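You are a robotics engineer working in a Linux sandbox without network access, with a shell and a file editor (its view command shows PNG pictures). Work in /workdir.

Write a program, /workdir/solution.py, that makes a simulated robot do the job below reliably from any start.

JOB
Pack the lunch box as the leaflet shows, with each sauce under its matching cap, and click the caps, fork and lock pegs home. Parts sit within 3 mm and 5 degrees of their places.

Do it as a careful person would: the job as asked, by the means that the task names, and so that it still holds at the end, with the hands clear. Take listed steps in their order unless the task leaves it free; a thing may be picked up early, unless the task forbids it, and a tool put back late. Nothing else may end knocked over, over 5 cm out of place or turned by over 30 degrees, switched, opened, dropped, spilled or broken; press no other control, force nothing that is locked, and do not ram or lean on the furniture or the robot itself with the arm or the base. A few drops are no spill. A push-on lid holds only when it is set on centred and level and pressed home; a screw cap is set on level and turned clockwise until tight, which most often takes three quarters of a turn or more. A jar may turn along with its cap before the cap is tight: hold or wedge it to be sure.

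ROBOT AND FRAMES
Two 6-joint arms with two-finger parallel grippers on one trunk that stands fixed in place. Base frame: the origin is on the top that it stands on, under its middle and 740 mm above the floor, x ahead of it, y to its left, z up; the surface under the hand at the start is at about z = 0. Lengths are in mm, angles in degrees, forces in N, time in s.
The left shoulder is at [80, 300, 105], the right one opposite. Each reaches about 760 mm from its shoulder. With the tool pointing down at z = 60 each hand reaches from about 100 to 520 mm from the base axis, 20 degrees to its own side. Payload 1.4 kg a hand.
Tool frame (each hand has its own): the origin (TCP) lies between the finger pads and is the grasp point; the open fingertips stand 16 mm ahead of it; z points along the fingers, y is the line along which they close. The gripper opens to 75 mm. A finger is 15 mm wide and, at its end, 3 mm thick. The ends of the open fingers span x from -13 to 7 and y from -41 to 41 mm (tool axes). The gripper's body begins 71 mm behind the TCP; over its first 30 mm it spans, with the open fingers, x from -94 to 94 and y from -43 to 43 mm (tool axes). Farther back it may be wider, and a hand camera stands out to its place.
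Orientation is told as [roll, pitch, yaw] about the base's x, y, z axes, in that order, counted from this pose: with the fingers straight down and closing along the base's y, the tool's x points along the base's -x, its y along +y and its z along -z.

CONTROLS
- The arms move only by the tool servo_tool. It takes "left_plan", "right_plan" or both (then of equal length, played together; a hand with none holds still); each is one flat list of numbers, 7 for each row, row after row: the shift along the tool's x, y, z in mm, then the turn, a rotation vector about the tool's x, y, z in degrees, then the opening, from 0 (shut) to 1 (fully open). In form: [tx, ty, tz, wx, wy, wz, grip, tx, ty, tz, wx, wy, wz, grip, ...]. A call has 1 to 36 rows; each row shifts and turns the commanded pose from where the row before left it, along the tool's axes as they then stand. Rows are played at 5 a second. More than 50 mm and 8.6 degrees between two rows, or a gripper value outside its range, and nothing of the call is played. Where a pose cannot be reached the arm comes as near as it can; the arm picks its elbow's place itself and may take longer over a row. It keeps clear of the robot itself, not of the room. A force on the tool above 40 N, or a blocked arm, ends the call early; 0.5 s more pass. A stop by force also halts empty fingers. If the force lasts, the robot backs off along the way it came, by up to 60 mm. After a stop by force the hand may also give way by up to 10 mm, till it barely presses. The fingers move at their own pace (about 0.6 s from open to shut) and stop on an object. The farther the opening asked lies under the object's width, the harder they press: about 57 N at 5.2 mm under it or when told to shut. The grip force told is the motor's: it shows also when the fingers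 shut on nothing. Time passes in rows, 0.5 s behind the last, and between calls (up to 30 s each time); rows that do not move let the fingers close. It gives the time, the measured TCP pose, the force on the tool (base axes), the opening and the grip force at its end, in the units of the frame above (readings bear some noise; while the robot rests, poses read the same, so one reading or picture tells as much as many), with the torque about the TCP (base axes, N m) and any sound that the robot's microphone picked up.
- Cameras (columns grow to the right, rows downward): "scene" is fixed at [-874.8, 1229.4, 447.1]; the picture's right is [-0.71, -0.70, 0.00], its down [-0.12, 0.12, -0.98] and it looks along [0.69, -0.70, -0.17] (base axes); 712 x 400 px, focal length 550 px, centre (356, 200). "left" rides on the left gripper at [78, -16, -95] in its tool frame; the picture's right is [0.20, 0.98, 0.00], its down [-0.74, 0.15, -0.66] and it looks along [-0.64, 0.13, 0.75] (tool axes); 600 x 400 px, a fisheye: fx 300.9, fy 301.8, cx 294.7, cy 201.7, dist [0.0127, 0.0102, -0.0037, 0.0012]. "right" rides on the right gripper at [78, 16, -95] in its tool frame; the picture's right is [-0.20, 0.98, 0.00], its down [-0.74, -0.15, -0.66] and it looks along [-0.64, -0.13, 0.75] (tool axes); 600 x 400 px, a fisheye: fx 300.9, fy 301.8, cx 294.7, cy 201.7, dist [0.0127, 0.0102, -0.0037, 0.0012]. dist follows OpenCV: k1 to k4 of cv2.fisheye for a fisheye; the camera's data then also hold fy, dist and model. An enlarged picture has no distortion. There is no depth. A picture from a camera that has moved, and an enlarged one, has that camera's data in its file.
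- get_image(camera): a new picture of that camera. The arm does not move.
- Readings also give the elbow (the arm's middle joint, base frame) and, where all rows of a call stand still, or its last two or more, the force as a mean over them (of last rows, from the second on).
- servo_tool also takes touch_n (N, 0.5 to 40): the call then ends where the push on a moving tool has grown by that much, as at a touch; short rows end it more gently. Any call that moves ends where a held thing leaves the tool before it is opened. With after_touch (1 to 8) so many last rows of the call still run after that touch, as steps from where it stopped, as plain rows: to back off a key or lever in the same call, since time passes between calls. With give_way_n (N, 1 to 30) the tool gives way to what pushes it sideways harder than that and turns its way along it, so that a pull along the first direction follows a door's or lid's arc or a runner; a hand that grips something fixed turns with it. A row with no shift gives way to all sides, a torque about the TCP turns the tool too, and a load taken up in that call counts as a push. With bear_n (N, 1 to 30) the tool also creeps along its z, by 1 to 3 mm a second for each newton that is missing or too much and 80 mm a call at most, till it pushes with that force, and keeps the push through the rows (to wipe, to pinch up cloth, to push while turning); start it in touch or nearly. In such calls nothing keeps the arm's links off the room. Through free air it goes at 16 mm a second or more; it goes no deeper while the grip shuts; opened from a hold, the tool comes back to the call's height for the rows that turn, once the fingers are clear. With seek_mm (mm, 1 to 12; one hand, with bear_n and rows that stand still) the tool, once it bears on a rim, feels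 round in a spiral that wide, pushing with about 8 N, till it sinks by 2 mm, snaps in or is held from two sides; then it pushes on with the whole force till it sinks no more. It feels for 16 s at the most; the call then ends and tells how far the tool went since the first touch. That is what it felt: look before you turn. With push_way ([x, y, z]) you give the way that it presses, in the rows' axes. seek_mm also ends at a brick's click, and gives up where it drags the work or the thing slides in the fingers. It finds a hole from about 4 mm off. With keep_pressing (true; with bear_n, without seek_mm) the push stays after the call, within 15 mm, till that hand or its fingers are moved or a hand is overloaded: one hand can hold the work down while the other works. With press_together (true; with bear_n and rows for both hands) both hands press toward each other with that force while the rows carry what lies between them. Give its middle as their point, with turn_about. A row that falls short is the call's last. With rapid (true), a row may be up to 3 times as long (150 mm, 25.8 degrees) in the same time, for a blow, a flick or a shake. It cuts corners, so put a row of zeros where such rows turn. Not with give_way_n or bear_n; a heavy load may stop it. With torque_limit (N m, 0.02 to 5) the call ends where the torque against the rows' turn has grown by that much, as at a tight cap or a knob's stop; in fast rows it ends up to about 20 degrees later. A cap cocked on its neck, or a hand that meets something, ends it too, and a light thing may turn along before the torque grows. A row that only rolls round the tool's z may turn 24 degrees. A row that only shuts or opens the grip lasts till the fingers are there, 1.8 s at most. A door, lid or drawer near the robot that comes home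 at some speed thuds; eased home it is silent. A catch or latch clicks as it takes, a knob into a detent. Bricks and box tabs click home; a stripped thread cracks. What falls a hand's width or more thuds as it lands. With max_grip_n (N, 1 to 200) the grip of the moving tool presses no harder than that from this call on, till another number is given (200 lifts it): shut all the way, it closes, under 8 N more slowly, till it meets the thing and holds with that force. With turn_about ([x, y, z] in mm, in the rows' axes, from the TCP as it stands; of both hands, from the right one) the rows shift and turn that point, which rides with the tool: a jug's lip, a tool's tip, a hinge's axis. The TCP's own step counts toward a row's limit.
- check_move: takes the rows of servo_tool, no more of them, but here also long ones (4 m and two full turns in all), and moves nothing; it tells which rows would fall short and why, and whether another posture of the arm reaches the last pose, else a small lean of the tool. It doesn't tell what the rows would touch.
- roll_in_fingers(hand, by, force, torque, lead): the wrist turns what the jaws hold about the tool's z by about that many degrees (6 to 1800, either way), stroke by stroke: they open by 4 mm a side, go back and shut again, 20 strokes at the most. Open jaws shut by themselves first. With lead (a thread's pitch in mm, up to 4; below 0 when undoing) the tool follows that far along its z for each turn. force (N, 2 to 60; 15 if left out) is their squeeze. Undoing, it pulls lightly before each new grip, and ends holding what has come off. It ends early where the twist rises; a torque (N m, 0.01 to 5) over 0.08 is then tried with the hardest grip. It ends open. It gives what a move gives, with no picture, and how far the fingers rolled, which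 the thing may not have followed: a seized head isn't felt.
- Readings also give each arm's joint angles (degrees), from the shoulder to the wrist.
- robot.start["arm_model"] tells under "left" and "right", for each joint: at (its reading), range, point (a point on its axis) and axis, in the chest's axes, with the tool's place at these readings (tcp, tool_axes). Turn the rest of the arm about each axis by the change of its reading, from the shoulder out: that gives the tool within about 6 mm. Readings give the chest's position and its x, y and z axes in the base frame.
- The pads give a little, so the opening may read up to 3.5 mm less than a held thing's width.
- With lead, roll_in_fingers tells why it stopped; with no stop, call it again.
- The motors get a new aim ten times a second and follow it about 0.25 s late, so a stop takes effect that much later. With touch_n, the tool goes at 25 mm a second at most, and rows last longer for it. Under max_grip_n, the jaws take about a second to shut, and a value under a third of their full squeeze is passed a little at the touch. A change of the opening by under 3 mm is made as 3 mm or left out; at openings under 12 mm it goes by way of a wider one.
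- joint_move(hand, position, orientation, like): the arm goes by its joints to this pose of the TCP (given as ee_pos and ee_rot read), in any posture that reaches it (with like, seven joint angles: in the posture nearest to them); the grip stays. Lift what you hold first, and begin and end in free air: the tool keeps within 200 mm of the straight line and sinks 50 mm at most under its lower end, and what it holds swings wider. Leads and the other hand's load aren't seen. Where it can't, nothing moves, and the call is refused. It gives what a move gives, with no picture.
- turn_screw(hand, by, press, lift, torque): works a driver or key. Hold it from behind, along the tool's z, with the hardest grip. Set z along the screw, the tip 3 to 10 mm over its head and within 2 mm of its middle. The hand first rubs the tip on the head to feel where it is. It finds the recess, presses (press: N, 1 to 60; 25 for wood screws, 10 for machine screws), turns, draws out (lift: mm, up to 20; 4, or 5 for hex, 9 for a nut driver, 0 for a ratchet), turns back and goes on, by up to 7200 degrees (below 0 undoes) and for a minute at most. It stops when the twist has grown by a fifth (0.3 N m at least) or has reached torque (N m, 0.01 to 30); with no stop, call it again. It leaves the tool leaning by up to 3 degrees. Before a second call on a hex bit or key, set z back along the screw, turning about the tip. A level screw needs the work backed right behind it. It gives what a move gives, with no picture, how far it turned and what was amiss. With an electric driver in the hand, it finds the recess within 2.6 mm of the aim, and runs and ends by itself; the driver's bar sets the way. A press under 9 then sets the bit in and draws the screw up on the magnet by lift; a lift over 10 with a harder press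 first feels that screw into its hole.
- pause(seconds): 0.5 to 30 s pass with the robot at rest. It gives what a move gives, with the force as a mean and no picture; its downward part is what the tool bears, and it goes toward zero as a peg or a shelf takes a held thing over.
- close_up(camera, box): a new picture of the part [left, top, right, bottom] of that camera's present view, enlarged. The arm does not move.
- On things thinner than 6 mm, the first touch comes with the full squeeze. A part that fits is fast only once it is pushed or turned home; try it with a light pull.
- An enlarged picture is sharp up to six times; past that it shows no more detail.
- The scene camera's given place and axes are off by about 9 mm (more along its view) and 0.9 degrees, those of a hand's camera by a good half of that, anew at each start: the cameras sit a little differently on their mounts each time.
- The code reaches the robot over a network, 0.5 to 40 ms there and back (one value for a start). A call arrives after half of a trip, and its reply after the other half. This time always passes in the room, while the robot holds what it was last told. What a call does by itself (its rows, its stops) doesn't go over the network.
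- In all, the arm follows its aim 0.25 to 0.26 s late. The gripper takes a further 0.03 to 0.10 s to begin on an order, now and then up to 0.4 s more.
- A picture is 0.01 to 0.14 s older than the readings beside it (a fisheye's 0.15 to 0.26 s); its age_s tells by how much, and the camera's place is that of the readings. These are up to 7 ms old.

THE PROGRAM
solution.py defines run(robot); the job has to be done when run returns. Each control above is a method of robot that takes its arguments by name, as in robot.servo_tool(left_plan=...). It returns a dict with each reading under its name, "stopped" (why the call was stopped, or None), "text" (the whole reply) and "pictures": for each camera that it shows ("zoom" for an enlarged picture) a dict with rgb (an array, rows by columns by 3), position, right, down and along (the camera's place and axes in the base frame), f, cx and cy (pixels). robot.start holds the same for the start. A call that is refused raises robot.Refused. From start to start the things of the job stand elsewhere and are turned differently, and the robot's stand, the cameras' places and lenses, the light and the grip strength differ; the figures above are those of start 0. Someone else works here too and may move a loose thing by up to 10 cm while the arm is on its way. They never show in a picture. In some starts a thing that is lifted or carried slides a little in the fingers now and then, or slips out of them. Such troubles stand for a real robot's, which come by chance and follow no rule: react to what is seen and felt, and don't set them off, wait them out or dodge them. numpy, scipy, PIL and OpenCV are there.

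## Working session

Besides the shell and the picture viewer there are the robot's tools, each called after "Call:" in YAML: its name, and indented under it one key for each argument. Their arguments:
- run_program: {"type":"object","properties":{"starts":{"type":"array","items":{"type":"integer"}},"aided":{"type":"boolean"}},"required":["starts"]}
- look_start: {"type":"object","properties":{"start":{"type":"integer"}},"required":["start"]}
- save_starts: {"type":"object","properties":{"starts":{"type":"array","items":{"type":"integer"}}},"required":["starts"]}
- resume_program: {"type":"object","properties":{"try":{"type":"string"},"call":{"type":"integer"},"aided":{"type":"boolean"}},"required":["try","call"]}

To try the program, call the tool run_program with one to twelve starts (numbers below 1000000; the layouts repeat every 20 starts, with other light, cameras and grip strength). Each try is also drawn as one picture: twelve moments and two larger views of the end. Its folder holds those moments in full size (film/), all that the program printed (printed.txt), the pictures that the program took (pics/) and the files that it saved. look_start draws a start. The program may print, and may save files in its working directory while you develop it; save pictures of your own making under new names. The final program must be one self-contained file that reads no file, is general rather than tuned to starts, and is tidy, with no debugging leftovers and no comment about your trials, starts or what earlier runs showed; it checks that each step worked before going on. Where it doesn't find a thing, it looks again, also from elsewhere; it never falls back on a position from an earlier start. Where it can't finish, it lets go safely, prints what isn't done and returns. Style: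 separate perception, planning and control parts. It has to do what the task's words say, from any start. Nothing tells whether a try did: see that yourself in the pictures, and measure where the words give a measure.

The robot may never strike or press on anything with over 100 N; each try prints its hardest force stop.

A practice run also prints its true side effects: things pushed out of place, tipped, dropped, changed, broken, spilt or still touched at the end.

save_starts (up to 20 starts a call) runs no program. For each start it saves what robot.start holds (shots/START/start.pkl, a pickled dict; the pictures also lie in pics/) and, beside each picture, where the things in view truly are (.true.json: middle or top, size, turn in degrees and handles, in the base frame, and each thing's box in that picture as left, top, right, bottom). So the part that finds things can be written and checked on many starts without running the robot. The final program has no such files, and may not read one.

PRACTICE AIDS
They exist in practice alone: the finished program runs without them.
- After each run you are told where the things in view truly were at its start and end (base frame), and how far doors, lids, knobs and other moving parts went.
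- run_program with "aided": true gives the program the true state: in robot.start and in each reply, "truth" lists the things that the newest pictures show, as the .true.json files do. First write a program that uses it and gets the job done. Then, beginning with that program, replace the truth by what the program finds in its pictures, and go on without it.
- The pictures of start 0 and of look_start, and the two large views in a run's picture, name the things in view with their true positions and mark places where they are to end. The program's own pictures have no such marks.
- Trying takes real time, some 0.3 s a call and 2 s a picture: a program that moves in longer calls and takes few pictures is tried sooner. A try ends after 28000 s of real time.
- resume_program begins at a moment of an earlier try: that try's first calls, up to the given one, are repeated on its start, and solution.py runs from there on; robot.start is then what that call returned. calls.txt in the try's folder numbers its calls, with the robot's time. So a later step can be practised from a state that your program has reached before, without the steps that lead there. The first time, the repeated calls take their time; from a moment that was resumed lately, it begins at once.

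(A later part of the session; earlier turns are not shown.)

View /workdir/pics/m.png

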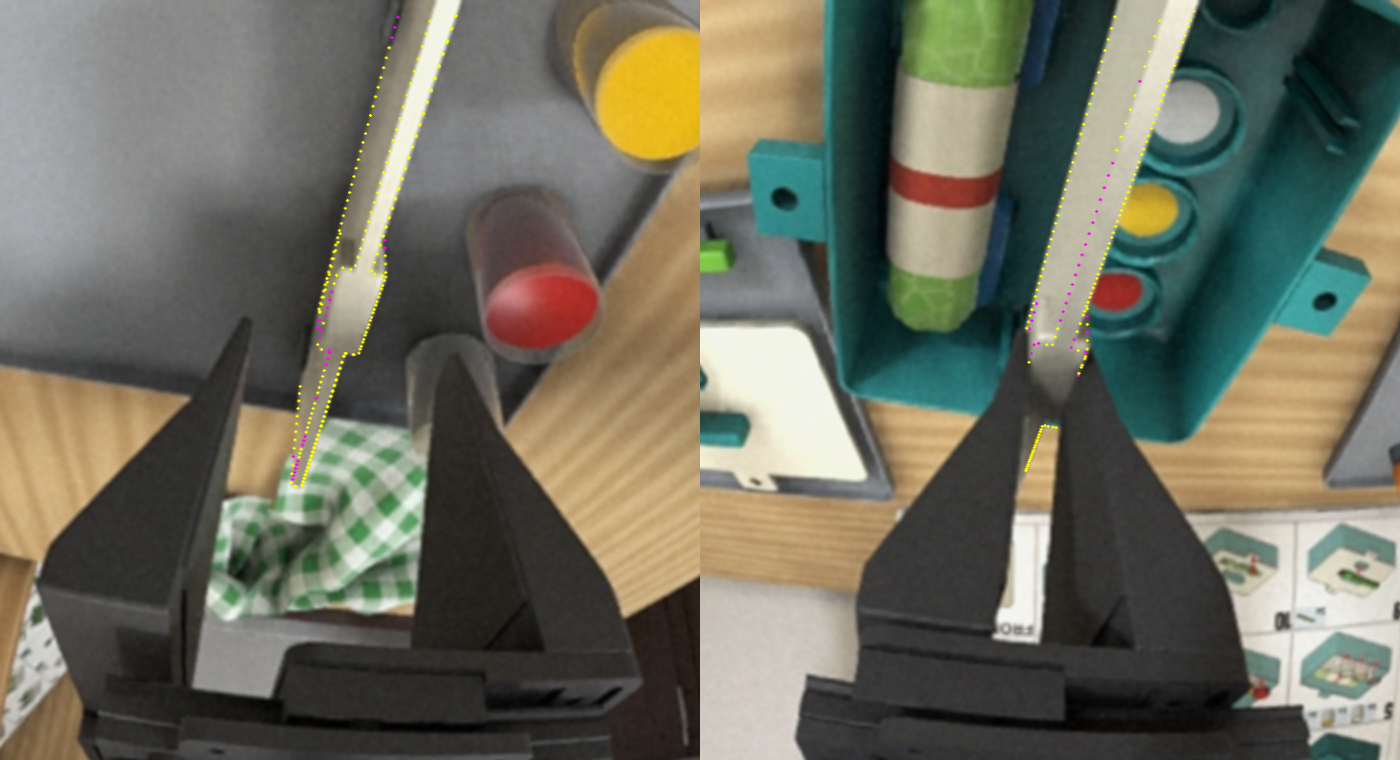

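```bash
cd /workdir; wc -l src/*; cat build.sh; cat src/a_geometry.py src/b_models.py
```

```text
   206 src/a_geometry.py
   251 src/b_models.py
   370 src/c_vision.py
   339 src/d_estimate.py
   451 src/e_plan.py
   165 src/f_control.py
   447 src/g_job.py
  2229 total
#!/bin/bash
# build.sh [final] | build.sh [settings file] [post file]
cd /workdir
cat src/[a-z]_*.py > solution.py
if [ "$1" != final ]; then [ -n "$1" ] && cat "$1" >> solution.py; cat dev/record.py >> solution.py; [ -n "$2" ] && cat "$2" >> solution.py; fi
python3 -m py_compile solution.py && wc -l solution.py
"""Packs the lunch box as its leaflet shows.

Lengths are in mm, angles in degrees and forces in N. A pose is a 4 x 4 matrix.
The file has five parts: geometry and models, perception, planning, control, and the job.
"""
import itertools
from contextlib import suppress
from dataclasses import dataclass, replace
from functools import lru_cache

import cv2
import numpy as np
from scipy.linalg import block_diag
from scipy.spatial import ConvexHull
from scipy.spatial.transform import Rotation


class Trouble(Exception):
    """Something did not go as planned."""


class Stuck(Exception):
    """The job cannot go on."""


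# ======================================================================================
# Geometry
# ======================================================================================


def turn(vector):
    """Rotation matrix of a rotation vector."""
    return cv2.Rodrigues(np.radians(np.asarray(vector, float)))[0]


def turn_of(matrix):
    """Rotation vector of a rotation matrix."""
    return np.degrees(Rotation.from_matrix(matrix).as_rotvec())


def pose(place=(0, 0, 0), axes=np.eye(3)):
    frame = np.eye(4)
    frame[:3, :3], frame[:3, 3] = axes, place
    return frame


def flat_pose(x, y, z, yaw=0.0):
    return pose((x, y, z), turn((0, 0, yaw)))


def pose_of(six):
    return pose(six[:3], turn(six[3:6]))


def six_of(frame):
    return np.r_[frame[:3, 3], turn_of(frame[:3, :3])]


def inverse(frame):
    return pose(-frame[:3, :3].T @ frame[:3, 3], frame[:3, :3].T)


def carry(frame, points):
    return np.asarray(points, float) @ frame[:3, :3].T + frame[:3, 3]


def lifted(frames, height):
    return pose((0, 0, height)) @ frames


def adjoint(frame):
    """Takes a small shift and turn, given in the axes of frame, to the axes that frame is given in."""
    axes = frame[:3, :3]
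    return np.block([[axes, np.radians(np.cross(frame[:3, 3], axes.T).T)], [np.zeros((3, 3)), axes]])


def yaw_of(frame):
    return np.degrees(np.arctan2(frame[1, 0], frame[0, 0]))


def tilt_of(frame):
    return np.degrees(np.arccos(np.clip(frame[2, 2], -1, 1)))


def wrap(angle, period=360.0):
    return (angle + period / 2) % period - period / 2


def apart(one, other, distance, angle):
    """Whether two poses differ by more than this distance or this angle."""
    change = six_of(inverse(one) @ other)
    return np.linalg.norm(change[:3]) > distance or np.linalg.norm(change[3:]) > angle


def ramp(value, low, high):
    return np.clip((value - low) / (high - low), 0, 1)


def grid(middle, radius, step):
    """Places (x, y) within radius of middle."""
    places = np.mgrid[-radius:radius:step, -radius:radius:step].reshape(2, -1).T
    return places[np.linalg.norm(places, axis=1) < radius] + middle[:2]


def extent(points, frames):
    """The height of the lowest and of the highest of these points, for each pose that carries them."""
    heights = frames[..., 2, :3] @ points.T + frames[..., 2, 3:]
    return heights.min(-1), heights.max(-1)


def outside(shape, frame, places):
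    """How far each place (x, y) lies outside the rectangle that a shape takes up on the table."""
    axes = turn((0, 0, yaw_of(frame)))[:2, :2]
    corners, places = carry(frame, shape.corners)[:, :2] @ axes, places @ axes
    return np.linalg.norm(np.maximum(corners.min(0) - places, places - corners.max(0)).clip(0), axis=-1)


def slopes(function, count, step=0.01):
    """Derivatives of a vector function of count numbers, at zero."""
    middle = function(np.zeros(count))
    return np.array([(function(row) - middle) / step for row in np.eye(count) * step]).T


class Solid:
    """A convex body, the hull of the given corners. One without a colour only hides things."""

    def __init__(self, corners, colour=None, flat=False):
        self.corners, self.colour, self.flat = np.asarray(corners, float), colour, flat
        hull = ConvexHull(self.corners)
        self.middle = self.corners[hull.vertices].mean(0)
        self.radius = np.linalg.norm(self.corners - self.middle, axis=1).max()
        self.faces = hull.equations
        self.planes = np.unique(hull.equations.round(5), axis=0)
        face, side = np.nonzero(np.arange(len(hull.simplices))[:, None] < hull.neighbors)
        self.between = np.c_[face, hull.neighbors[face, side]]
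        self.edges = np.c_[hull.simplices[face, (side + 1) % 3], hull.simplices[face, (side + 2) % 3]]

    def moved(self, frame):
        return Solid(carry(frame, self.corners), self.colour, self.flat)

    def outline(self, eye, spacing):
        """Points on the outline seen from eye, spacing radians apart, and the outward way at each."""
        front = self.faces[:, :3] @ eye + self.faces[:, 3] > 0
        edges = self.edges[front[self.between[:, 0]] != front[self.between[:, 1]]]
        if not len(edges):
            return np.zeros((0, 3)), np.zeros((0, 3))
        a, b = self.corners[edges[:, 0]] - eye, self.corners[edges[:, 1]] - eye
        out = np.cross(a, b)
        span = np.linalg.norm(out, axis=1)
        out *= (-np.sign(out @ (self.middle - eye)) / (span + 1e-9))[:, None]
        span = np.arctan2(span, (a * b).sum(1))
        ends = np.cumsum(span)
        at = np.arange(spacing / 2, ends[-1], spacing)
        edge = np.searchsorted(ends, at)
        share = ((ends[edge] - at) / span[edge])[:, None]
        return eye + a[edge] * share + b[edge] * (1 - share), out[edge]

    def entry(self, eye, points):
        """How far toward each point (1 at the point) a ray from eye enters; inf where it misses."""
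        rays, centre = points - eye, self.middle - eye
        near_by = (rays @ centre) ** 2 >= (centre @ centre - self.radius ** 2) * (rays ** 2).sum(1)
        result = np.full(len(points), np.inf)
        if near_by.any():
            above = self.planes[:, :3] @ eye + self.planes[:, 3]
            rate = rays[near_by] @ self.planes[:, :3].T
            cross = -above / np.where(np.abs(rate) < 1e-9, 1e-9, rate)
            near = np.where(rate < 0, cross, 0).max(1).clip(0)
            far = np.where(rate >= 0, cross, np.inf).min(1)
            result[near_by] = np.where(near < far, near, np.inf)
        return result

    def distance(self, points):
        """How far each point lies outside the farthest face; below zero inside."""
        return (points @ self.planes[:, :3].T + self.planes[:, 3]).max(1)


def level(ring, z):
    return np.c_[ring, np.full(len(ring), z)]


def rounded(x0, x1, y0, y1, radius):
    angles = np.linspace(0, np.pi / 2, 5)
    centres = [(x1 - radius, y1 - radius), (x0 + radius, y1 - radius),
               (x0 + radius, y0 + radius), (x1 - radius, y0 + radius)]
    return np.concatenate([centre + radius * np.c_[np.cos(angles + i * np.pi / 2), np.sin(angles + i * np.pi / 2)]
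                           for i, centre in enumerate(centres)])


def block(x0, x1, y0, y1, z0, z1, colour=None, radius=0.0, bevel=0.0, flat=False):
    """An upright block with rounded corners and bevelled top and bottom edges."""
    (x0, x1), (y0, y1) = sorted((x0, x1)), sorted((y0, y1))
    rings = [level(rounded(x0 + cut, x1 - cut, y0 + cut, y1 - cut, max(radius - cut, 0)), z)
             for cut, z in ((bevel, z0), (0, z0 + bevel), (0, z1 - bevel), (bevel, z1))]
    return Solid(np.concatenate(rings), colour, flat)


def lathe(profile, colour=None, x=0.0, y=0.0, flat=False):
    """An upright round body from pairs of radius and height."""
    angles = np.arange(28) * 2 * np.pi / 28
    ring = np.c_[np.cos(angles), np.sin(angles)]
    return Solid(np.concatenate([level((x, y) + radius * ring, z) for radius, z in profile]), colour, flat)


def disc(radius, z, colour, x=0.0, y=0.0):
    """A round patch on a level face."""
    return lathe([(radius, z - 0.05), (radius, z)], colour, x, y, flat=True)


# ======================================================================================
# Models: the arms
# ======================================================================================

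SIDES = {"left": 1, "right": -1}
JOINT_RANGE = np.array([[-148, 173], [-88, 118], [2, 175], [-88, 88], [2, 178], [-118, 118]])
FLANGE = pose((166.3, 0, -44), [[0, 0, 1], [0, 1, 0], [-1, 0, 0]])
DOWN = pose(axes=np.diag([-1.0, 1.0, -1.0]))
FULL_OPENING = 75.0


def shoulder(side):
    return np.array([60.0, 300.0 * side, 105.0])


def chain(side, angles):
    """The tool's pose at these joint angles, and the frame and axis of each joint."""
    links = [(shoulder(side), (0, 0, -side), 0), ((20, 0, 0), (0, 1, 0), 0), ((0, 0, 264), (0, 1, 0), 90),
             ((245, 0, 60), (0, 1, 0), 0), ((74.05, 0, 0), (0, 0, side), 90), ((0, 0, 0), (-side, 0, 0), 0)]
    frame, joints = np.eye(4), []
    for (place, axis, zero), angle in zip(links, angles):
        frame = frame @ pose(place, turn(np.multiply(axis, angle - zero)))
        joints.append((frame, np.array(axis, float)))
    return frame @ FLANGE, joints


def joints_for(side, tools):
    """Joint angles for one tool pose or an array of them; nan beyond the arm's length."""
    x, y, z = (tools[..., :3, i] for i in range(3))
    wrist = tools[..., :3, 3] - 166.3 * z - 44.0 * x - shoulder(side)
    azimuth = np.arctan2(wrist[..., 1], wrist[..., 0])
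    left = np.stack([-np.sin(azimuth), np.cos(azimuth), 0 * azimuth], -1)
    pitch = np.arctan2(-z[..., 2], z[..., 0] * left[..., 1] - z[..., 1] * left[..., 0])
    out = np.hypot(wrist[..., 0], wrist[..., 1]) - 20 - 74.05 * np.cos(pitch)
    up = wrist[..., 2] + 74.05 * np.sin(pitch)
    span = np.hypot(out, up)
    cosine = (264 ** 2 + span ** 2 - 245 ** 2 - 60 ** 2) / (2 * 264 * span)
    upper = np.arctan2(out, up) - np.arccos(np.where(np.abs(cosine) < 1, cosine, np.nan))
    fore = np.arctan2(264 * np.cos(upper) - up, out - 264 * np.sin(upper)) + np.arctan2(60, 245)
    yaw = np.arcsin((z * left).sum(-1))
    roll = np.arctan2(-(x * left).sum(-1), (y * left).sum(-1))
    return np.degrees(np.stack([-side * azimuth, upper, np.pi / 2 + fore - upper, pitch - fore,
                                np.pi / 2 + side * yaw, side * roll], -1))


def camera_mount(side):
    along, right = np.array([-0.643, 0.133 * side, 0.754]), np.array([0.2026 * side, 0.979, 0])
    along /= np.linalg.norm(along)
    down = np.cross(along, right) / np.linalg.norm(np.cross(along, right))
    return pose((77.9, -16.1 * side, -94.7), np.c_[np.cross(down, along), down, along])


@dataclass(eq=False)
class Shape:
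    """The solids whose outlines show in a picture, and those that take up room if they are others."""
    looks: list
    bulk: list = None
    overlap: tuple = ()  # two of the looks that show only where they overlap
    mark: tuple = None  # a colour, and the height at which the middle shows that colour

    def __post_init__(self):
        self.bulk = self.bulk or [solid for solid in self.looks if not solid.flat]
        self.corners = np.concatenate([solid.corners for solid in self.bulk])
        self.radius = np.linalg.norm(self.corners[:, :2], axis=1).max()
        self.height = self.corners[:, 2].max()


# Cross-sections of a finger in the tool's axes: z, its two edges in x, and its thickness.
FINGER = [(16, -4, 4.4, 2.8), (15, -5.3, 5.4, 3), (5, -14.6, 5.4, 4.7), (-3, -21.6, 5.4, 6.2),
          (-10, -27.8, 5.4, 7.1), (-23, -39.6, 5.4, 12.2), (-43, -87.6, 5.4, 20.6), (-53, -93.6, 5.4, 24.7)]


def finger_sections(opening):
    """The four corners of each cross-section of each finger."""
    sections = []
    for z, back, front, thickness in FINGER:
        inner = max(0, -0.066 * z)
        sections.append([(front, inner, z), (front, thickness, z), (back, inner, z),
                         (back, inner + 0.7 * (thickness - inner), z)])
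    one = np.array(sections) + (0, opening / 2, 0)
    return np.array([one, one * (1, -1, 1)])


@lru_cache(maxsize=64)
def hand_shape(opening):
    fingers = [Solid(np.r_[a, b], "dark") for finger in finger_sections(opening) for a, b in zip(finger, finger[1:])]
    return Shape(fingers, fingers + [block(-130, 6.4, -90, 90, -120, -48), block(-80, 6.4, -40, 40, -260, -120)])


@lru_cache(maxsize=None)
def hand_points(opening):
    """Points along the edges of the fingers and of the gripper's underside, and under the camera and the wrist."""
    half = max(43, opening / 2 + 25)
    body = np.array([(6, -half, -60), (-92, -half, -47), (-92, half, -47), (6, half, -60)])
    edges = [edge for finger in finger_sections(opening) for a, b in zip(finger, finger[1:]) for edge in zip(a, b)]
    edges = [np.linspace(a, b, int(np.linalg.norm(b - a) / 3) + 1, endpoint=False) for a, b in [*edges, *zip(body, np.roll(body, 1, 0))]]
    camera = [(x, y, z) for x, z in ((68, -101), (86, -87), (100, -104)) for y in np.linspace(-33, 33, 5)]
    wrist = [(x, y, -166) for x in (-85, 5) for y in (-35, 0, 35)]
    return np.concatenate(edges + [camera, wrist])


# ======================================================================================
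# Models: the things. Each has its origin in the middle of its foot and its length along x.
# ======================================================================================

BOTH = (1, -1)
# How things may come to lie after a fall: turns about their x, then about their y.
ROLLS = [(0, pitch) for pitch in range(0, 181, 30)]
TOPPLES = [(roll, 0) for roll in (0, 30, 60, 84)] + [(60, 20), (60, -20), (84, 20), (84, -20)]
STAYS_FLAT = [(0, 0), (0, 22), (0, -22), (25, 0), (-25, 0)]


@dataclass(eq=False)
class Kind:
    """A sort of thing; turned by its period it is the same again, and a round one has none."""
    name: str
    shape: Shape
    period: float
    lies: list = None
    toppled: Shape = None  # how it looks from the side or from below
    in_hand: Shape = None  # how it looks in the fingers, if they squeeze or shade it
    holder: Shape = None  # what it stands in or lies on at first
    vagueness: float = 1.0  # how loosely its outline follows the model
    rest: float = 0.0  # how far its holder raises it
    hollow: bool = False  # whether only a rim tells its underside from its top

    def shape_at(self, frame):
        return self.toppled if self.toppled and tilt_of(frame) > 40 else self.shape


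def walls(x, y, thickness, z0, z1, colour):
    return ([block(s * x, s * (x - thickness), -y + 3, y - 3, z0, z1, colour) for s in BOTH]
            + [block(-x + 3, x - 3, s * y, s * (y - thickness), z0, z1, colour) for s in BOTH])


def tray_kind():
    rings = [level(rounded(-145 + cut, 145 - cut, -130 + cut, 130 - cut, 12 - cut), z)
             for cut, z in ((1.7, 0), (0, 11), (1, 12.3))]
    bulk = walls(144, 129, 3, 1, 13, "grey") + [block(-142, 142, -127, 127, 1, 4, "grey", 10)]
    return Kind("tray", Shape([Solid(np.concatenate(rings), "grey")], bulk), 180, vagueness=8)


def box_kind():
    rings = [level(rounded(-95 + cut, 95 - cut, -75 + cut, 75 - cut, 9.9 - cut), z)
             for cut, z in ((4.7, 0), (0, 4.7), (0, 65.3), (0.7, 66))]
    ears = [block(-14.9, 14.9, s * 73, s * 98.9, 56.3, 66, "teal") for s in BOTH]
    holes = [disc(4.5, 66, "hole", 0, s * 88) for s in BOTH]
    ribs = [block(s * 86, s * 92, -1, 11, 4, 54, "teal") for s in BOTH] + [block(47, 59, -72, -66, 4, 54, "teal")]
    shell = walls(95, 75, 3, 4.7, 66, "teal") + [block(-91, 91, -71, 71, 0.7, 4, "teal", 6)]
    looks = [Solid(np.concatenate(rings), "teal")] + ears + holes
    return Kind("lunch box", Shape(looks, shell + ears + ribs, mark=("teal", 30)), 180)


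def ice_pack_kind():
    lobe = block(29.7, 77.7, -23.5, 23.5, 0, 16, None, 6.4, 1.5).corners
    neck = [(x, s * (y - cut), z) for x, y in ((19.9, 14.5), (29.7, 23.5)) for s in BOTH
            for cut, z in ((1.5, 0), (0, 1.5), (0, 14.5), (1.5, 16))]
    lobes = [Solid(np.r_[lobe[lobe[:, 0] > 60], neck] * (s, 1, 1), "blue") for s in BOTH]
    shape = Shape(lobes + [block(-23, 23, -14.5, 14.5, 0, 16, "blue", 0, 1.5)], mark=("blue", 12))
    return Kind("ice pack", shape, 180, STAYS_FLAT)


def wrap_kind():
    def shape(width):
        ring = [(width / 2 * np.cos(angle), 16 * np.sin(angle)) for angle in np.arange(20) * np.pi / 10]
        pieces = [("red", [(-6, 1), (6, 1)])] + [("white", [(6 * s, 1), (36 * s, 1)]) for s in BOTH]
        pieces += [("green", [(36 * s, 0.97), (60 * s, 0.97), (67.7 * s, 0.78)]) for s in BOTH]
        return Shape([Solid([(x, size * y, 16 + size * z) for x, size in profile for y, z in ring], colour)
                      for colour, profile in pieces], mark=("red", 28))
    return Kind("wrap", shape(37), 180, STAYS_FLAT[:2] + [(0, 45)], in_hand=shape(32), vagueness=4)


def divider_kind(name, length):
    plate, handle = (-length / 2, length / 2, -2.05, 2.05), (-14.7, 14.7, -5.8, 5.8)
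    body = [block(*plate, 0, 50.7, "cream"), block(*handle, 36, 50.5, "cream")]
    tops = [block(*plate, 50.7, 50.75, "glare"), block(*handle, 50.5, 50.55, "glare")]
    face = [block(-14.7, 14.7, s * 5.8, s * 5.85, 36, 50.5, "rim", flat=True) for s in BOTH]
    holder = Shape([block(s * (length / 2 - 26), s * (length / 2 - 4), -9, 9, 0, 12) for s in BOTH])
    return Kind(name, Shape(body + tops, mark=("cream", 45)), 180, TOPPLES,
                Shape(body + face, mark=("cream", 25)), Shape(body), holder)


def pot_kind(colour, sauce, through_wall):
    body = lathe([(16.3, 0), (18.1, 1.8), (17.9, 44)], "clear")
    if colour == "white":  # the wall does not change this colour
        shape = Shape([disc(17.1, 38.5, colour), disc(17.6, 44, "rim"), body], mark=(colour, 38.5))
    else:
        shape = Shape([disc(17.1, 38.5, colour), disc(17.4, 44, colour), body], overlap=(0, 1), mark=(colour, 38.5))
    sauce_body = lathe([(17.6, 2), (17.6, 38.5)], through_wall)
    toppled = Shape([sauce_body, disc(17.9, 44, "rim"), disc(17.5, 1.5, "rim")], [sauce_body, body], mark=(through_wall, 22))
    return Kind(f"{sauce} pot", shape, 0, ROLLS, toppled)


def cap_kind(colour):
    profile = [(20.45, 0), (20.45, 11), (19.5, 12)]
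    looks = lathe(profile[colour == "white":], colour)  # in the shade, a white side is as grey as the tray
    toppled = Shape([lathe(profile, colour)], mark=(colour, 6))
    return Kind(f"{colour} cap", Shape([looks], [lathe(profile)], mark=(colour, 10)), 0, ROLLS[:4], toppled, hollow=True)


def shaker_kind():
    body, top = [(10.45, 0), (10.45, 33.8)], [(10.45, 33.8), (10.45, 45.7), (7.8, 49)]
    looks = [lathe([(10.5, 12), (10.5, 34)], "pink"), lathe(top, "metal"), disc(8, 49, "metal")]
    bulk = [lathe(body, "pink"), lathe(top)]
    return Kind("shaker", Shape(looks, bulk, mark=("pink", 20)), 0, ROLLS, Shape(bulk[:1] + looks[1:], bulk, mark=("pink", 20)),
                holder=Shape([lathe([(15, 0), (15, 12)])]), vagueness=2)


def lid_kind():
    ears = [block(-14.8, 14.8, s * 73, s * 98.9, 9.2, 10.8, "white") for s in BOTH]
    fittings = [block(-31.7, 31.7, -3.3, 11.1, 10.8, 31, "teal", 3, 2.5), block(-18, 18, -51.6, -32.5, 10.8, 19.2, "teal")]
    looks = [block(-95, 95, -75, 75, 9.2, 10.8, "white", 10, 0.6)] + ears + fittings
    holes = [disc(5, 10.8, "hole", 0, s * 88) for s in BOTH]
    shape = Shape(looks + holes, looks + [block(-91, 91, -71, 71, 0, 9.2, None, 7)], mark=("teal", 25))
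    return Kind("lid", shape, 360, STAYS_FLAT)


def closed_box_kind():
    lid = [[solid.moved(LID_SEAT) for solid in solids] for solids in (LID.shape.looks, LID.shape.bulk)]
    body = [solid for solid in BOX.shape.looks if not solid.flat]
    return Kind("closed box", Shape(body + lid[0], body + lid[1], mark=("teal", 85)), 360)


def fork_kind():
    def plate(*corners):
        return Solid([(x, y, z) for x, y in corners for z in (3, 3.7)], "green")
    head = plate(*[(x, s * y) for x, y in ((21, 6.1), (32.2, 11.9), (44, 11.9)) for s in BOTH])
    tines = [plate((43, s * 11.9), (43, s * 5.9), (64, s * 10.2), (64, s * 8)) for s in BOTH]
    middle = plate((43, 3), (43, -3), (64, 1), (64, -1))
    shape = Shape([block(-63.8, 21.5, -5.7, 5.7, 0, 10.8, "green", 1.3, 1.3), head, middle] + tines, mark=("green", 8))
    return Kind("fork", shape, 360, STAYS_FLAT, holder=Shape([block(-55, 25, -12, 12, -7, 0)]), rest=7)


def peg_kind():
    head = lathe([(7.85, 13.3), (8.85, 14.3), (8.85, 27.1), (6.4, 30)], "orange")
    whole = [head, lathe([(4.3, 0), (4.3, 13.3)], "orange")]
    return Kind("lock peg", Shape([head], whole, mark=("orange", 23)), 0, ROLLS, Shape(whole, mark=("orange", 21)),
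                holder=Shape([lathe([(8, 0), (8, 13)])]))


POT_RINGS = [(-68, -36), (-22, -36), (24, -36)]
LID_SEAT = flat_pose(0, 0, 60)
TRAY, BOX, LID, ICE_PACK, WRAP = tray_kind(), box_kind(), lid_kind(), ice_pack_kind(), wrap_kind()
CLOSED_BOX, SHAKER, FORK, PEG = closed_box_kind(), shaker_kind(), fork_kind(), peg_kind()
LONG_DIVIDER, SHORT_DIVIDER = divider_kind("long divider", 182), divider_kind("short divider", 73)
DIVIDERS = (LONG_DIVIDER, SHORT_DIVIDER)
POTS = {"red": pot_kind("red", "ketchup", "mauve"), "yellow": pot_kind("yellow", "mustard", "tan"),
        "white": pot_kind("white", "mayo", "milky")}
CAPS = {colour: cap_kind(colour) for colour in POTS}
```

```bash
cd /workdir; cat src/d_estimate.py
```

```text
# ======================================================================================
# Perception: where the arms and the things are
# ======================================================================================

# Doubts are standard deviations of a shift (x, y, z) and a turn (about x, y, z).
SLACK = np.array([0.5, 0.5, 0.5, 0.12, 0.12, 0.12])
PICTURE_DOUBT = np.array([0.1, 0.1, 0.1, 0.08, 0.08, 0.05])
BASE_BACKLASH = 0.12


class Belief:
    """A Kalman filter over the errors of all poses, the arms' own included."""

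    def __init__(self):
        self.nodes, self.spread = [], np.zeros((0, 0))

    def enrol(self, node):
        self.nodes.append(node)
        self.spread = np.pad(self.spread, (0, 6))
        return slice(len(self.spread) - 6, len(self.spread))

    def between(self, camera, node):
        """How the errors move node as the camera sees it, and the covariance of that."""
        frame = node.pose
        rates = node.rates(frame) - camera.rates(frame)
        return rates, rates @ self.spread @ rates.T + np.diag((node.vagueness * PICTURE_DOUBT) ** 2)

    def learn(self, camera, node, found):
        """Takes in a match of node, whatever prior it was made with."""
        inv = np.linalg.inv
        rates, prior = self.between(camera, node)
        after = inv(inv(found.spread) - inv(found.prior) + inv(prior))
        gain = self.spread @ rates.T @ inv(prior)
        change = after @ inv(found.spread) @ found.change
        goal = inverse(camera.pose) @ node.pose @ pose_of(rates @ gain @ change)
        for _ in range(3):
            for each in self.nodes:
                each.correct(gain[each.slot] @ change)
            change = six_of(inverse(node.pose) @ camera.pose @ goal)
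        self.spread -= gain @ (prior - after) @ gain.T
        self.spread = (self.spread + self.spread.T) / 2


class Node:
    """An uncertain pose relative to a parent that carries it along, or to the base frame."""
    vagueness = 1.0

    def __init__(self, belief, parent, local, doubt):
        self.belief, self.slot = belief, belief.enrol(self)
        self.reset(parent, local, doubt)

    @property
    def pose(self):
        return self.parent.pose @ self.local if self.parent else self.local

    def own_rates(self, frame):
        return adjoint(inverse(frame) @ self.pose)

    def rates(self, frame):
        """How each error of the belief moves this node, in the axes of frame."""
        rates = self.parent.rates(frame) if self.parent else np.zeros((6, len(self.belief.spread)))
        rates[:, self.slot] = self.own_rates(frame)
        return rates

    def correct(self, change):
        self.local = self.local @ pose_of(change)

    def reset(self, parent, local, doubt):
        self.parent, self.local = parent, local
        self.fade(0, doubt)

    def fade(self, share, doubt):
        """Keeps only a share of what was known of this error; the rest is new, with this doubt."""
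        self.belief.spread[self.slot] *= share
        self.belief.spread[:, self.slot] *= share
        self.loosen(np.sqrt(1 - share ** 2) * np.array(doubt))

    def loosen(self, doubt, frame=None):
        """Adds doubt, given in the node's own axes or in those of frame."""
        spread = np.diag(doubt) if frame is None else adjoint(inverse(self.pose) @ frame) * doubt
        self.belief.spread[self.slot, self.slot] += spread @ spread.T

    def attach(self, parent):
        """Hands the node to another parent, where it is."""
        frame, change = self.pose, np.eye(len(self.belief.spread))
        change[self.slot] = self.rates(frame) - (parent.rates(frame) if parent else 0)
        self.belief.spread = change @ self.belief.spread @ change.T
        self.parent, self.local = parent, inverse(parent.pose) @ frame if parent else frame


class Joints(Node):
    """An arm's joints; their errors are the offsets of their readings."""

    def __init__(self, belief, foot, side, angles):
        super().__init__(belief, foot, np.eye(4), (0.7, 1, 1, 3, 3, 4))
        self.side, self.angles, self.offsets, self.stand = side, angles, np.zeros(6), inverse(foot.local)
        self.correct(0)

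    def own_rates(self, frame):
        root = inverse(frame) @ self.parent.pose @ self.stand
        return np.array([adjoint(root @ joint)[:, 3:] @ axis for joint, axis in self.axes]).T

    def correct(self, change):
        self.offsets = self.offsets + change
        tool, self.axes = chain(self.side, self.angles + self.offsets)
        self.local = self.stand @ tool


def angles_read(reply, name):
    axes = Rotation.from_euler("xyz", reply[f"{name}_ee_rot"], degrees=True).as_matrix()
    return joints_for(SIDES[name], pose(reply[f"{name}_ee_pos"], axes) @ DOWN)


class Hand:
    """Where an arm's tool and camera truly are, as far as readings and pictures tell."""

    def __init__(self, belief, name, start):
        self.name, self.side = name, SIDES[name]
        foot = Node(belief, None, pose(shoulder(self.side) * (1, 1, 0)), (10, 7, 6, 0.5, 1, 0.1))
        self.joints = Joints(belief, foot, self.side, angles_read(start, name))
        self.flange = Node(belief, self.joints, np.eye(4), (0.3, 0.3, 2.5, 0.1, 0.1, 0.1))
        self.tool = Node(belief, self.flange, np.eye(4), SLACK)
        self.camera = Node(belief, self.tool, camera_mount(self.side), (3.5, 3.5, 6.5, 0.3, 0.3, 0.3))
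        self.gains = colour_gains(start["pictures"][name])
        self.read(start)

    def read(self, reply):
        angles = angles_read(reply, self.name)
        angles[0] += np.clip(self.joints.angles[0] - angles[0], -BASE_BACKLASH, BASE_BACKLASH)
        share = np.exp(-np.linalg.norm(angles - self.joints.angles) / 40)
        self.joints.angles, self.opening = angles, reply[f"{self.name}_width"]
        self.joints.correct(0)
        self.tool.local = pose_of(share * six_of(self.tool.local))
        self.tool.fade(share, SLACK)

    @property
    def shape(self):
        return hand_shape(round(max(self.opening, 0) * 5) / 5)

    @property
    def root(self):
        """The base frame, as this arm's foot has it."""
        return self.joints.parent.pose @ self.joints.stand

    def angles_for(self, tools):
        """The readings at which the tool truly has these poses."""
        flanges = inverse(self.root) @ tools @ inverse(self.flange.local @ self.tool.local)
        return joints_for(self.side, flanges) - self.joints.offsets

    def tool_at(self, angles):
        return self.root @ chain(self.side, angles + self.joints.offsets)[0] @ self.flange.local @ self.tool.local


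class Thing(Node):
    """A thing of the job. It counts as found for as long as pictures bear out its pose."""

    def __init__(self, belief, kind):
        super().__init__(belief, None, np.eye(4), np.zeros(6))
        self.kind, self.name, self.vagueness = kind, kind.name, kind.vagueness
        self.found = self.handled = False
        self.failures = []  # the hand and the tool's pose of each attempt that did not get hold of it

    @property
    def held(self):
        return self.parent is not None and not isinstance(self.parent, Thing)

    @property
    def shape(self):
        return self.held and self.kind.in_hand or self.kind.shape_at(self.pose)

    @property
    def middle(self):
        return carry(self.pose, (0, 0, self.kind.shape.height / 2))

    def lose(self):
        self.attach(None)
        self.found = False

    def reframe(self, vector):
        """Turns the axes of a thing about its middle. It looks the same that way, and carries nothing."""
        half, change = self.kind.shape.height / 2, np.eye(len(self.belief.spread))
        other = pose((0, 0, half), turn(vector)) @ pose((0, 0, -half))
        change[self.slot, self.slot] = adjoint(inverse(other))
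        self.belief.spread = change @ self.belief.spread @ change.T
        self.local = self.local @ other


class World:
    """The hands and the things, kept up to date from pictures."""

    def __init__(self, start):
        self.belief = Belief()
        self.hands = {name: Hand(self.belief, name, start) for name in SIDES}
        self.things, self.holders = [], []

    def add(self, kind):
        self.things.append(Thing(self.belief, kind))
        return self.things[-1]

    def others(self, *left_out):
        return [thing for thing in self.things if thing.found and thing not in left_out]

    def obstacles(self, *left_out):
        """What takes up room, as (shape, pose)."""
        return [(thing.shape, thing.pose) for thing in self.others(*left_out) if not thing.held] + self.holders

    def floor(self, places):
        """The height of what lies under each place: a tray, the box's floor or the table."""
        height = np.zeros(len(places))
        for vessel in self.others():
            if vessel.kind in (TRAY, BOX):
                inside = vessel.shape.looks[0].distance(carry(inverse(vessel.pose), level(places[:, :2], 7))) < 0
                height[inside] = 4
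        return height

    def hand_shapes(self, camera):
        return [(hand.shape, inverse(camera.pose) @ hand.tool.pose) for hand in self.hands.values()]

    def thing_shapes(self, camera, left_out):
        return [(thing.shape, inverse(camera.pose) @ thing.pose) for thing in self.others(left_out)]

    def shot(self, hand, view, thing):
        return Shot(view, hand.camera.pose, self.hand_shapes(hand.camera), self.thing_shapes(hand.camera, thing))

    def sight(self, hand, view, thing):
        others = self.hand_shapes(hand.camera) + self.thing_shapes(hand.camera, thing)
        prior = self.belief.between(hand.camera, thing)[1]
        return match(view, thing.shape, inverse(hand.camera.pose) @ thing.pose, prior, others, shade=thing.found)

    def see_fingers(self, hand, view):
        """Learns how the camera sits on the hand from the outline of the fingers."""
        prior = self.belief.between(hand.camera, hand.tool)[1]
        found = match(view, hand.shape, inverse(hand.camera.local), prior)
        if found.support > 0.5:
            self.belief.learn(hand.camera, hand.tool, found)

    def see(self, hand, view, thing, shaken=None, repeated=False):
        """Updates a thing that is about where it is expected, or, if that fits better, off by the doubt shaken.

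        A repeated view of the same kind tells nothing new unless the thing has moved.
        """
        before = self.belief.spread.copy()
        found = self.sight(hand, view, thing)
        if shaken is not None:
            thing.loosen(*shaken)
            again = self.sight(hand, view, thing)
            if again.beats(found):
                found, repeated = again, False
            else:
                self.belief.spread = before
        if found.good() and not repeated:
            self.belief.learn(hand.camera, thing, found)
        return found

    def search(self, hand, view, thing, middle, radius, lowest=0):
        """Looks for an upright thing within radius of middle: on the table, or on a tray if lowest is above it."""
        known = thing.parent, thing.local, thing.found, self.belief.spread.copy()
        step = np.clip(thing.shape.radius / 16, 2.5, 10)
        places = grid(middle, radius, step)
        before, thing.found = thing.pose, False
        places = level(places, self.floor(places))
        places = places[places[:, 2] >= lowest] + (0, 0, 0.75 * thing.kind.rest)
        rise, tilt, turns = 0.2 + 0.4 * thing.kind.rest, 12 / thing.shape.radius, bool(thing.kind.period)
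        tried = []
        for _, frame in likely_poses(self.shot(hand, view, thing), thing.kind, places, step):
            turned = yaw_of(before) - yaw_of(frame)
            frame = frame @ flat_pose(0, 0, 0, turned - wrap(turned, thing.kind.period) if turns else turned)
            thing.reset(None, frame, (step, step, rise, tilt, tilt, 6 * turns))
            found = self.sight(hand, view, thing)
            if found.sure() and found.weakest > 0.55 and found.length > 2 * thing.shape.radius:
                tried.append((found, frame))
        thing.parent, thing.local, thing.found, self.belief.spread = known
        if tried:
            found, frame = max(tried, key=lambda entry: entry[0].support + entry[0].weakest - 0.008 * entry[0].surprise)
            thing.reset(None, frame, (200, 200, rise, tilt, tilt, 60 * turns))
            self.belief.learn(hand.camera, thing, found)
            thing.found = True
        return bool(tried)

    def locate(self, thing, shots, middle, radius, ruled_out=()):
        """The best fit to these pictures of a thing that may lie anyhow, on anything, or None."""
        kind, step = thing.kind, np.clip(thing.kind.shape.radius / 9, 3, 6)
        places = grid(middle, radius, step)
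        top = np.zeros(len(places))
        for shape, frame in self.obstacles(thing):
            near = outside(shape, frame, places) < kind.shape.radius
            top[near] = np.maximum(top[near], extent(shape.corners, frame)[1])
        places = np.concatenate([level(places[top >= height - 12], height) for height in (2, 18, 36, 54, 72)])
        guessed = [(*guess, shots[first:] + shots[:first]) for roll, pitch in kind.lies for first, shot in enumerate(shots[:2])
                   for guess in likely_poses(shot, kind, places, step, turn((0, pitch, 0)) @ turn((roll, 0, 0)), 3)]
        taken = [other.middle for other in [*self.others(thing), *ruled_out] if other.kind is kind]
        fits, favour = [], 4 * kind.shape.radius ** 0.5 * len(shots)  # for lying square, and again for lying on the floor
        for _, frame, in_turn in sorted(guessed, key=lambda guess: -guess[0])[:8 + 4 * len(shots)]:
            fits.append(Fit(kind, frame, (4, 4, 9, 12, 12, 8), in_turn))
            if np.abs(frame[2, :3]).max() > 0.99:
                fits.append(Fit(kind, frame, (4, 4, 9, 1, 1, 8), in_turn, favour))
        fits = [fit for fit in fits if fit.sightings and all(np.linalg.norm(fit.middle - place) > 15 for place in taken)]
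        for fit in sorted(fits, key=lambda fit: -fit.merit)[:3]:
            gap = extent(kind.shape.corners, fit.frame)[0] - self.floor(fit.middle[None])[0]
            if abs(gap) < 10:
                square = np.abs(fit.frame[2, :3]).max() > 0.997
                doubt = (3, 3, 0.4, 1, 1, 3) if square else (3, 3, 1.5, 4, 4, 3)
                fits.append(Fit(kind, lifted(fit.frame, -gap), doubt, fit.shots, favour * (2 if square else 0.5)))
        return max(fits, key=lambda fit: (len(fit.sightings) > 0, fit.merit), default=None)

    def adopt(self, hand, thing, fit):
        """Takes a fit to the hand's last pictures for the thing's pose."""
        kind, before = thing.kind, thing.pose
        thing.reset(hand.camera, inverse(hand.camera.pose) @ fit.frame, np.zeros(6))
        self.belief.spread[thing.slot, thing.slot] = fit.spread
        thing.attach(None)
        thing.found, on_edge = True, tilt_of(fit.frame) > 60
        if kind.hollow and (fit.frame[:3, 2] @ before[:3, 2] < 0 if on_edge else fit.shows_rim()):
            thing.reframe((180, 0, 0))
        if kind in DIVIDERS and on_edge and fit.relief(4.7, 20.7) > fit.relief(30, 46):  # the handle is at the other edge
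            thing.reframe((180, 0, 0))
        if not kind.period:  # a round thing gets a level y axis
            thing.reframe((0, 0, np.degrees(np.arctan2(thing.pose[2, 1], thing.pose[2, 0]))))
        if kind is WRAP:  # it is nearly round, and rolls back onto its flat side once it is turned a little
            roll = np.degrees(np.arctan2(thing.pose[2, 1], thing.pose[2, 2]))
            thing.reframe((np.clip(roll, -20, 20) - roll, 0, 0))

    def read_marks(self, hand, view, box):
        """The colours that mark the three rings, or None. Turns the box's frame so that they lie at -y."""
        camera = inverse(box.pose) @ hand.camera.pose
        hidden = view.covered(self.hand_shapes(hand.camera))
        for way in BOTH:
            spots = level(way * np.array(POT_RINGS), 4.5)
            pixels = view.pixels(carry(inverse(camera), spots))
            blocked = np.min([solid.entry(camera[:3, 3], spots) for solid in box.shape.bulk], axis=0) < 1
            if (view.shows(pixels) & ~sample(hidden, pixels) & ~blocked).all():
                rgb = sample(view.rgb, pixels)
                colours = min(itertools.permutations(POTS), key=lambda order: sum(map(unlikeness, rgb, order)))
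                if all(unlikeness(pixel, colour) < unlikeness(pixel, "teal") for pixel, colour in zip(rgb, colours)):
                    box.reframe((0, 0, 90 - 90 * way))
                    return colours
        return None
```

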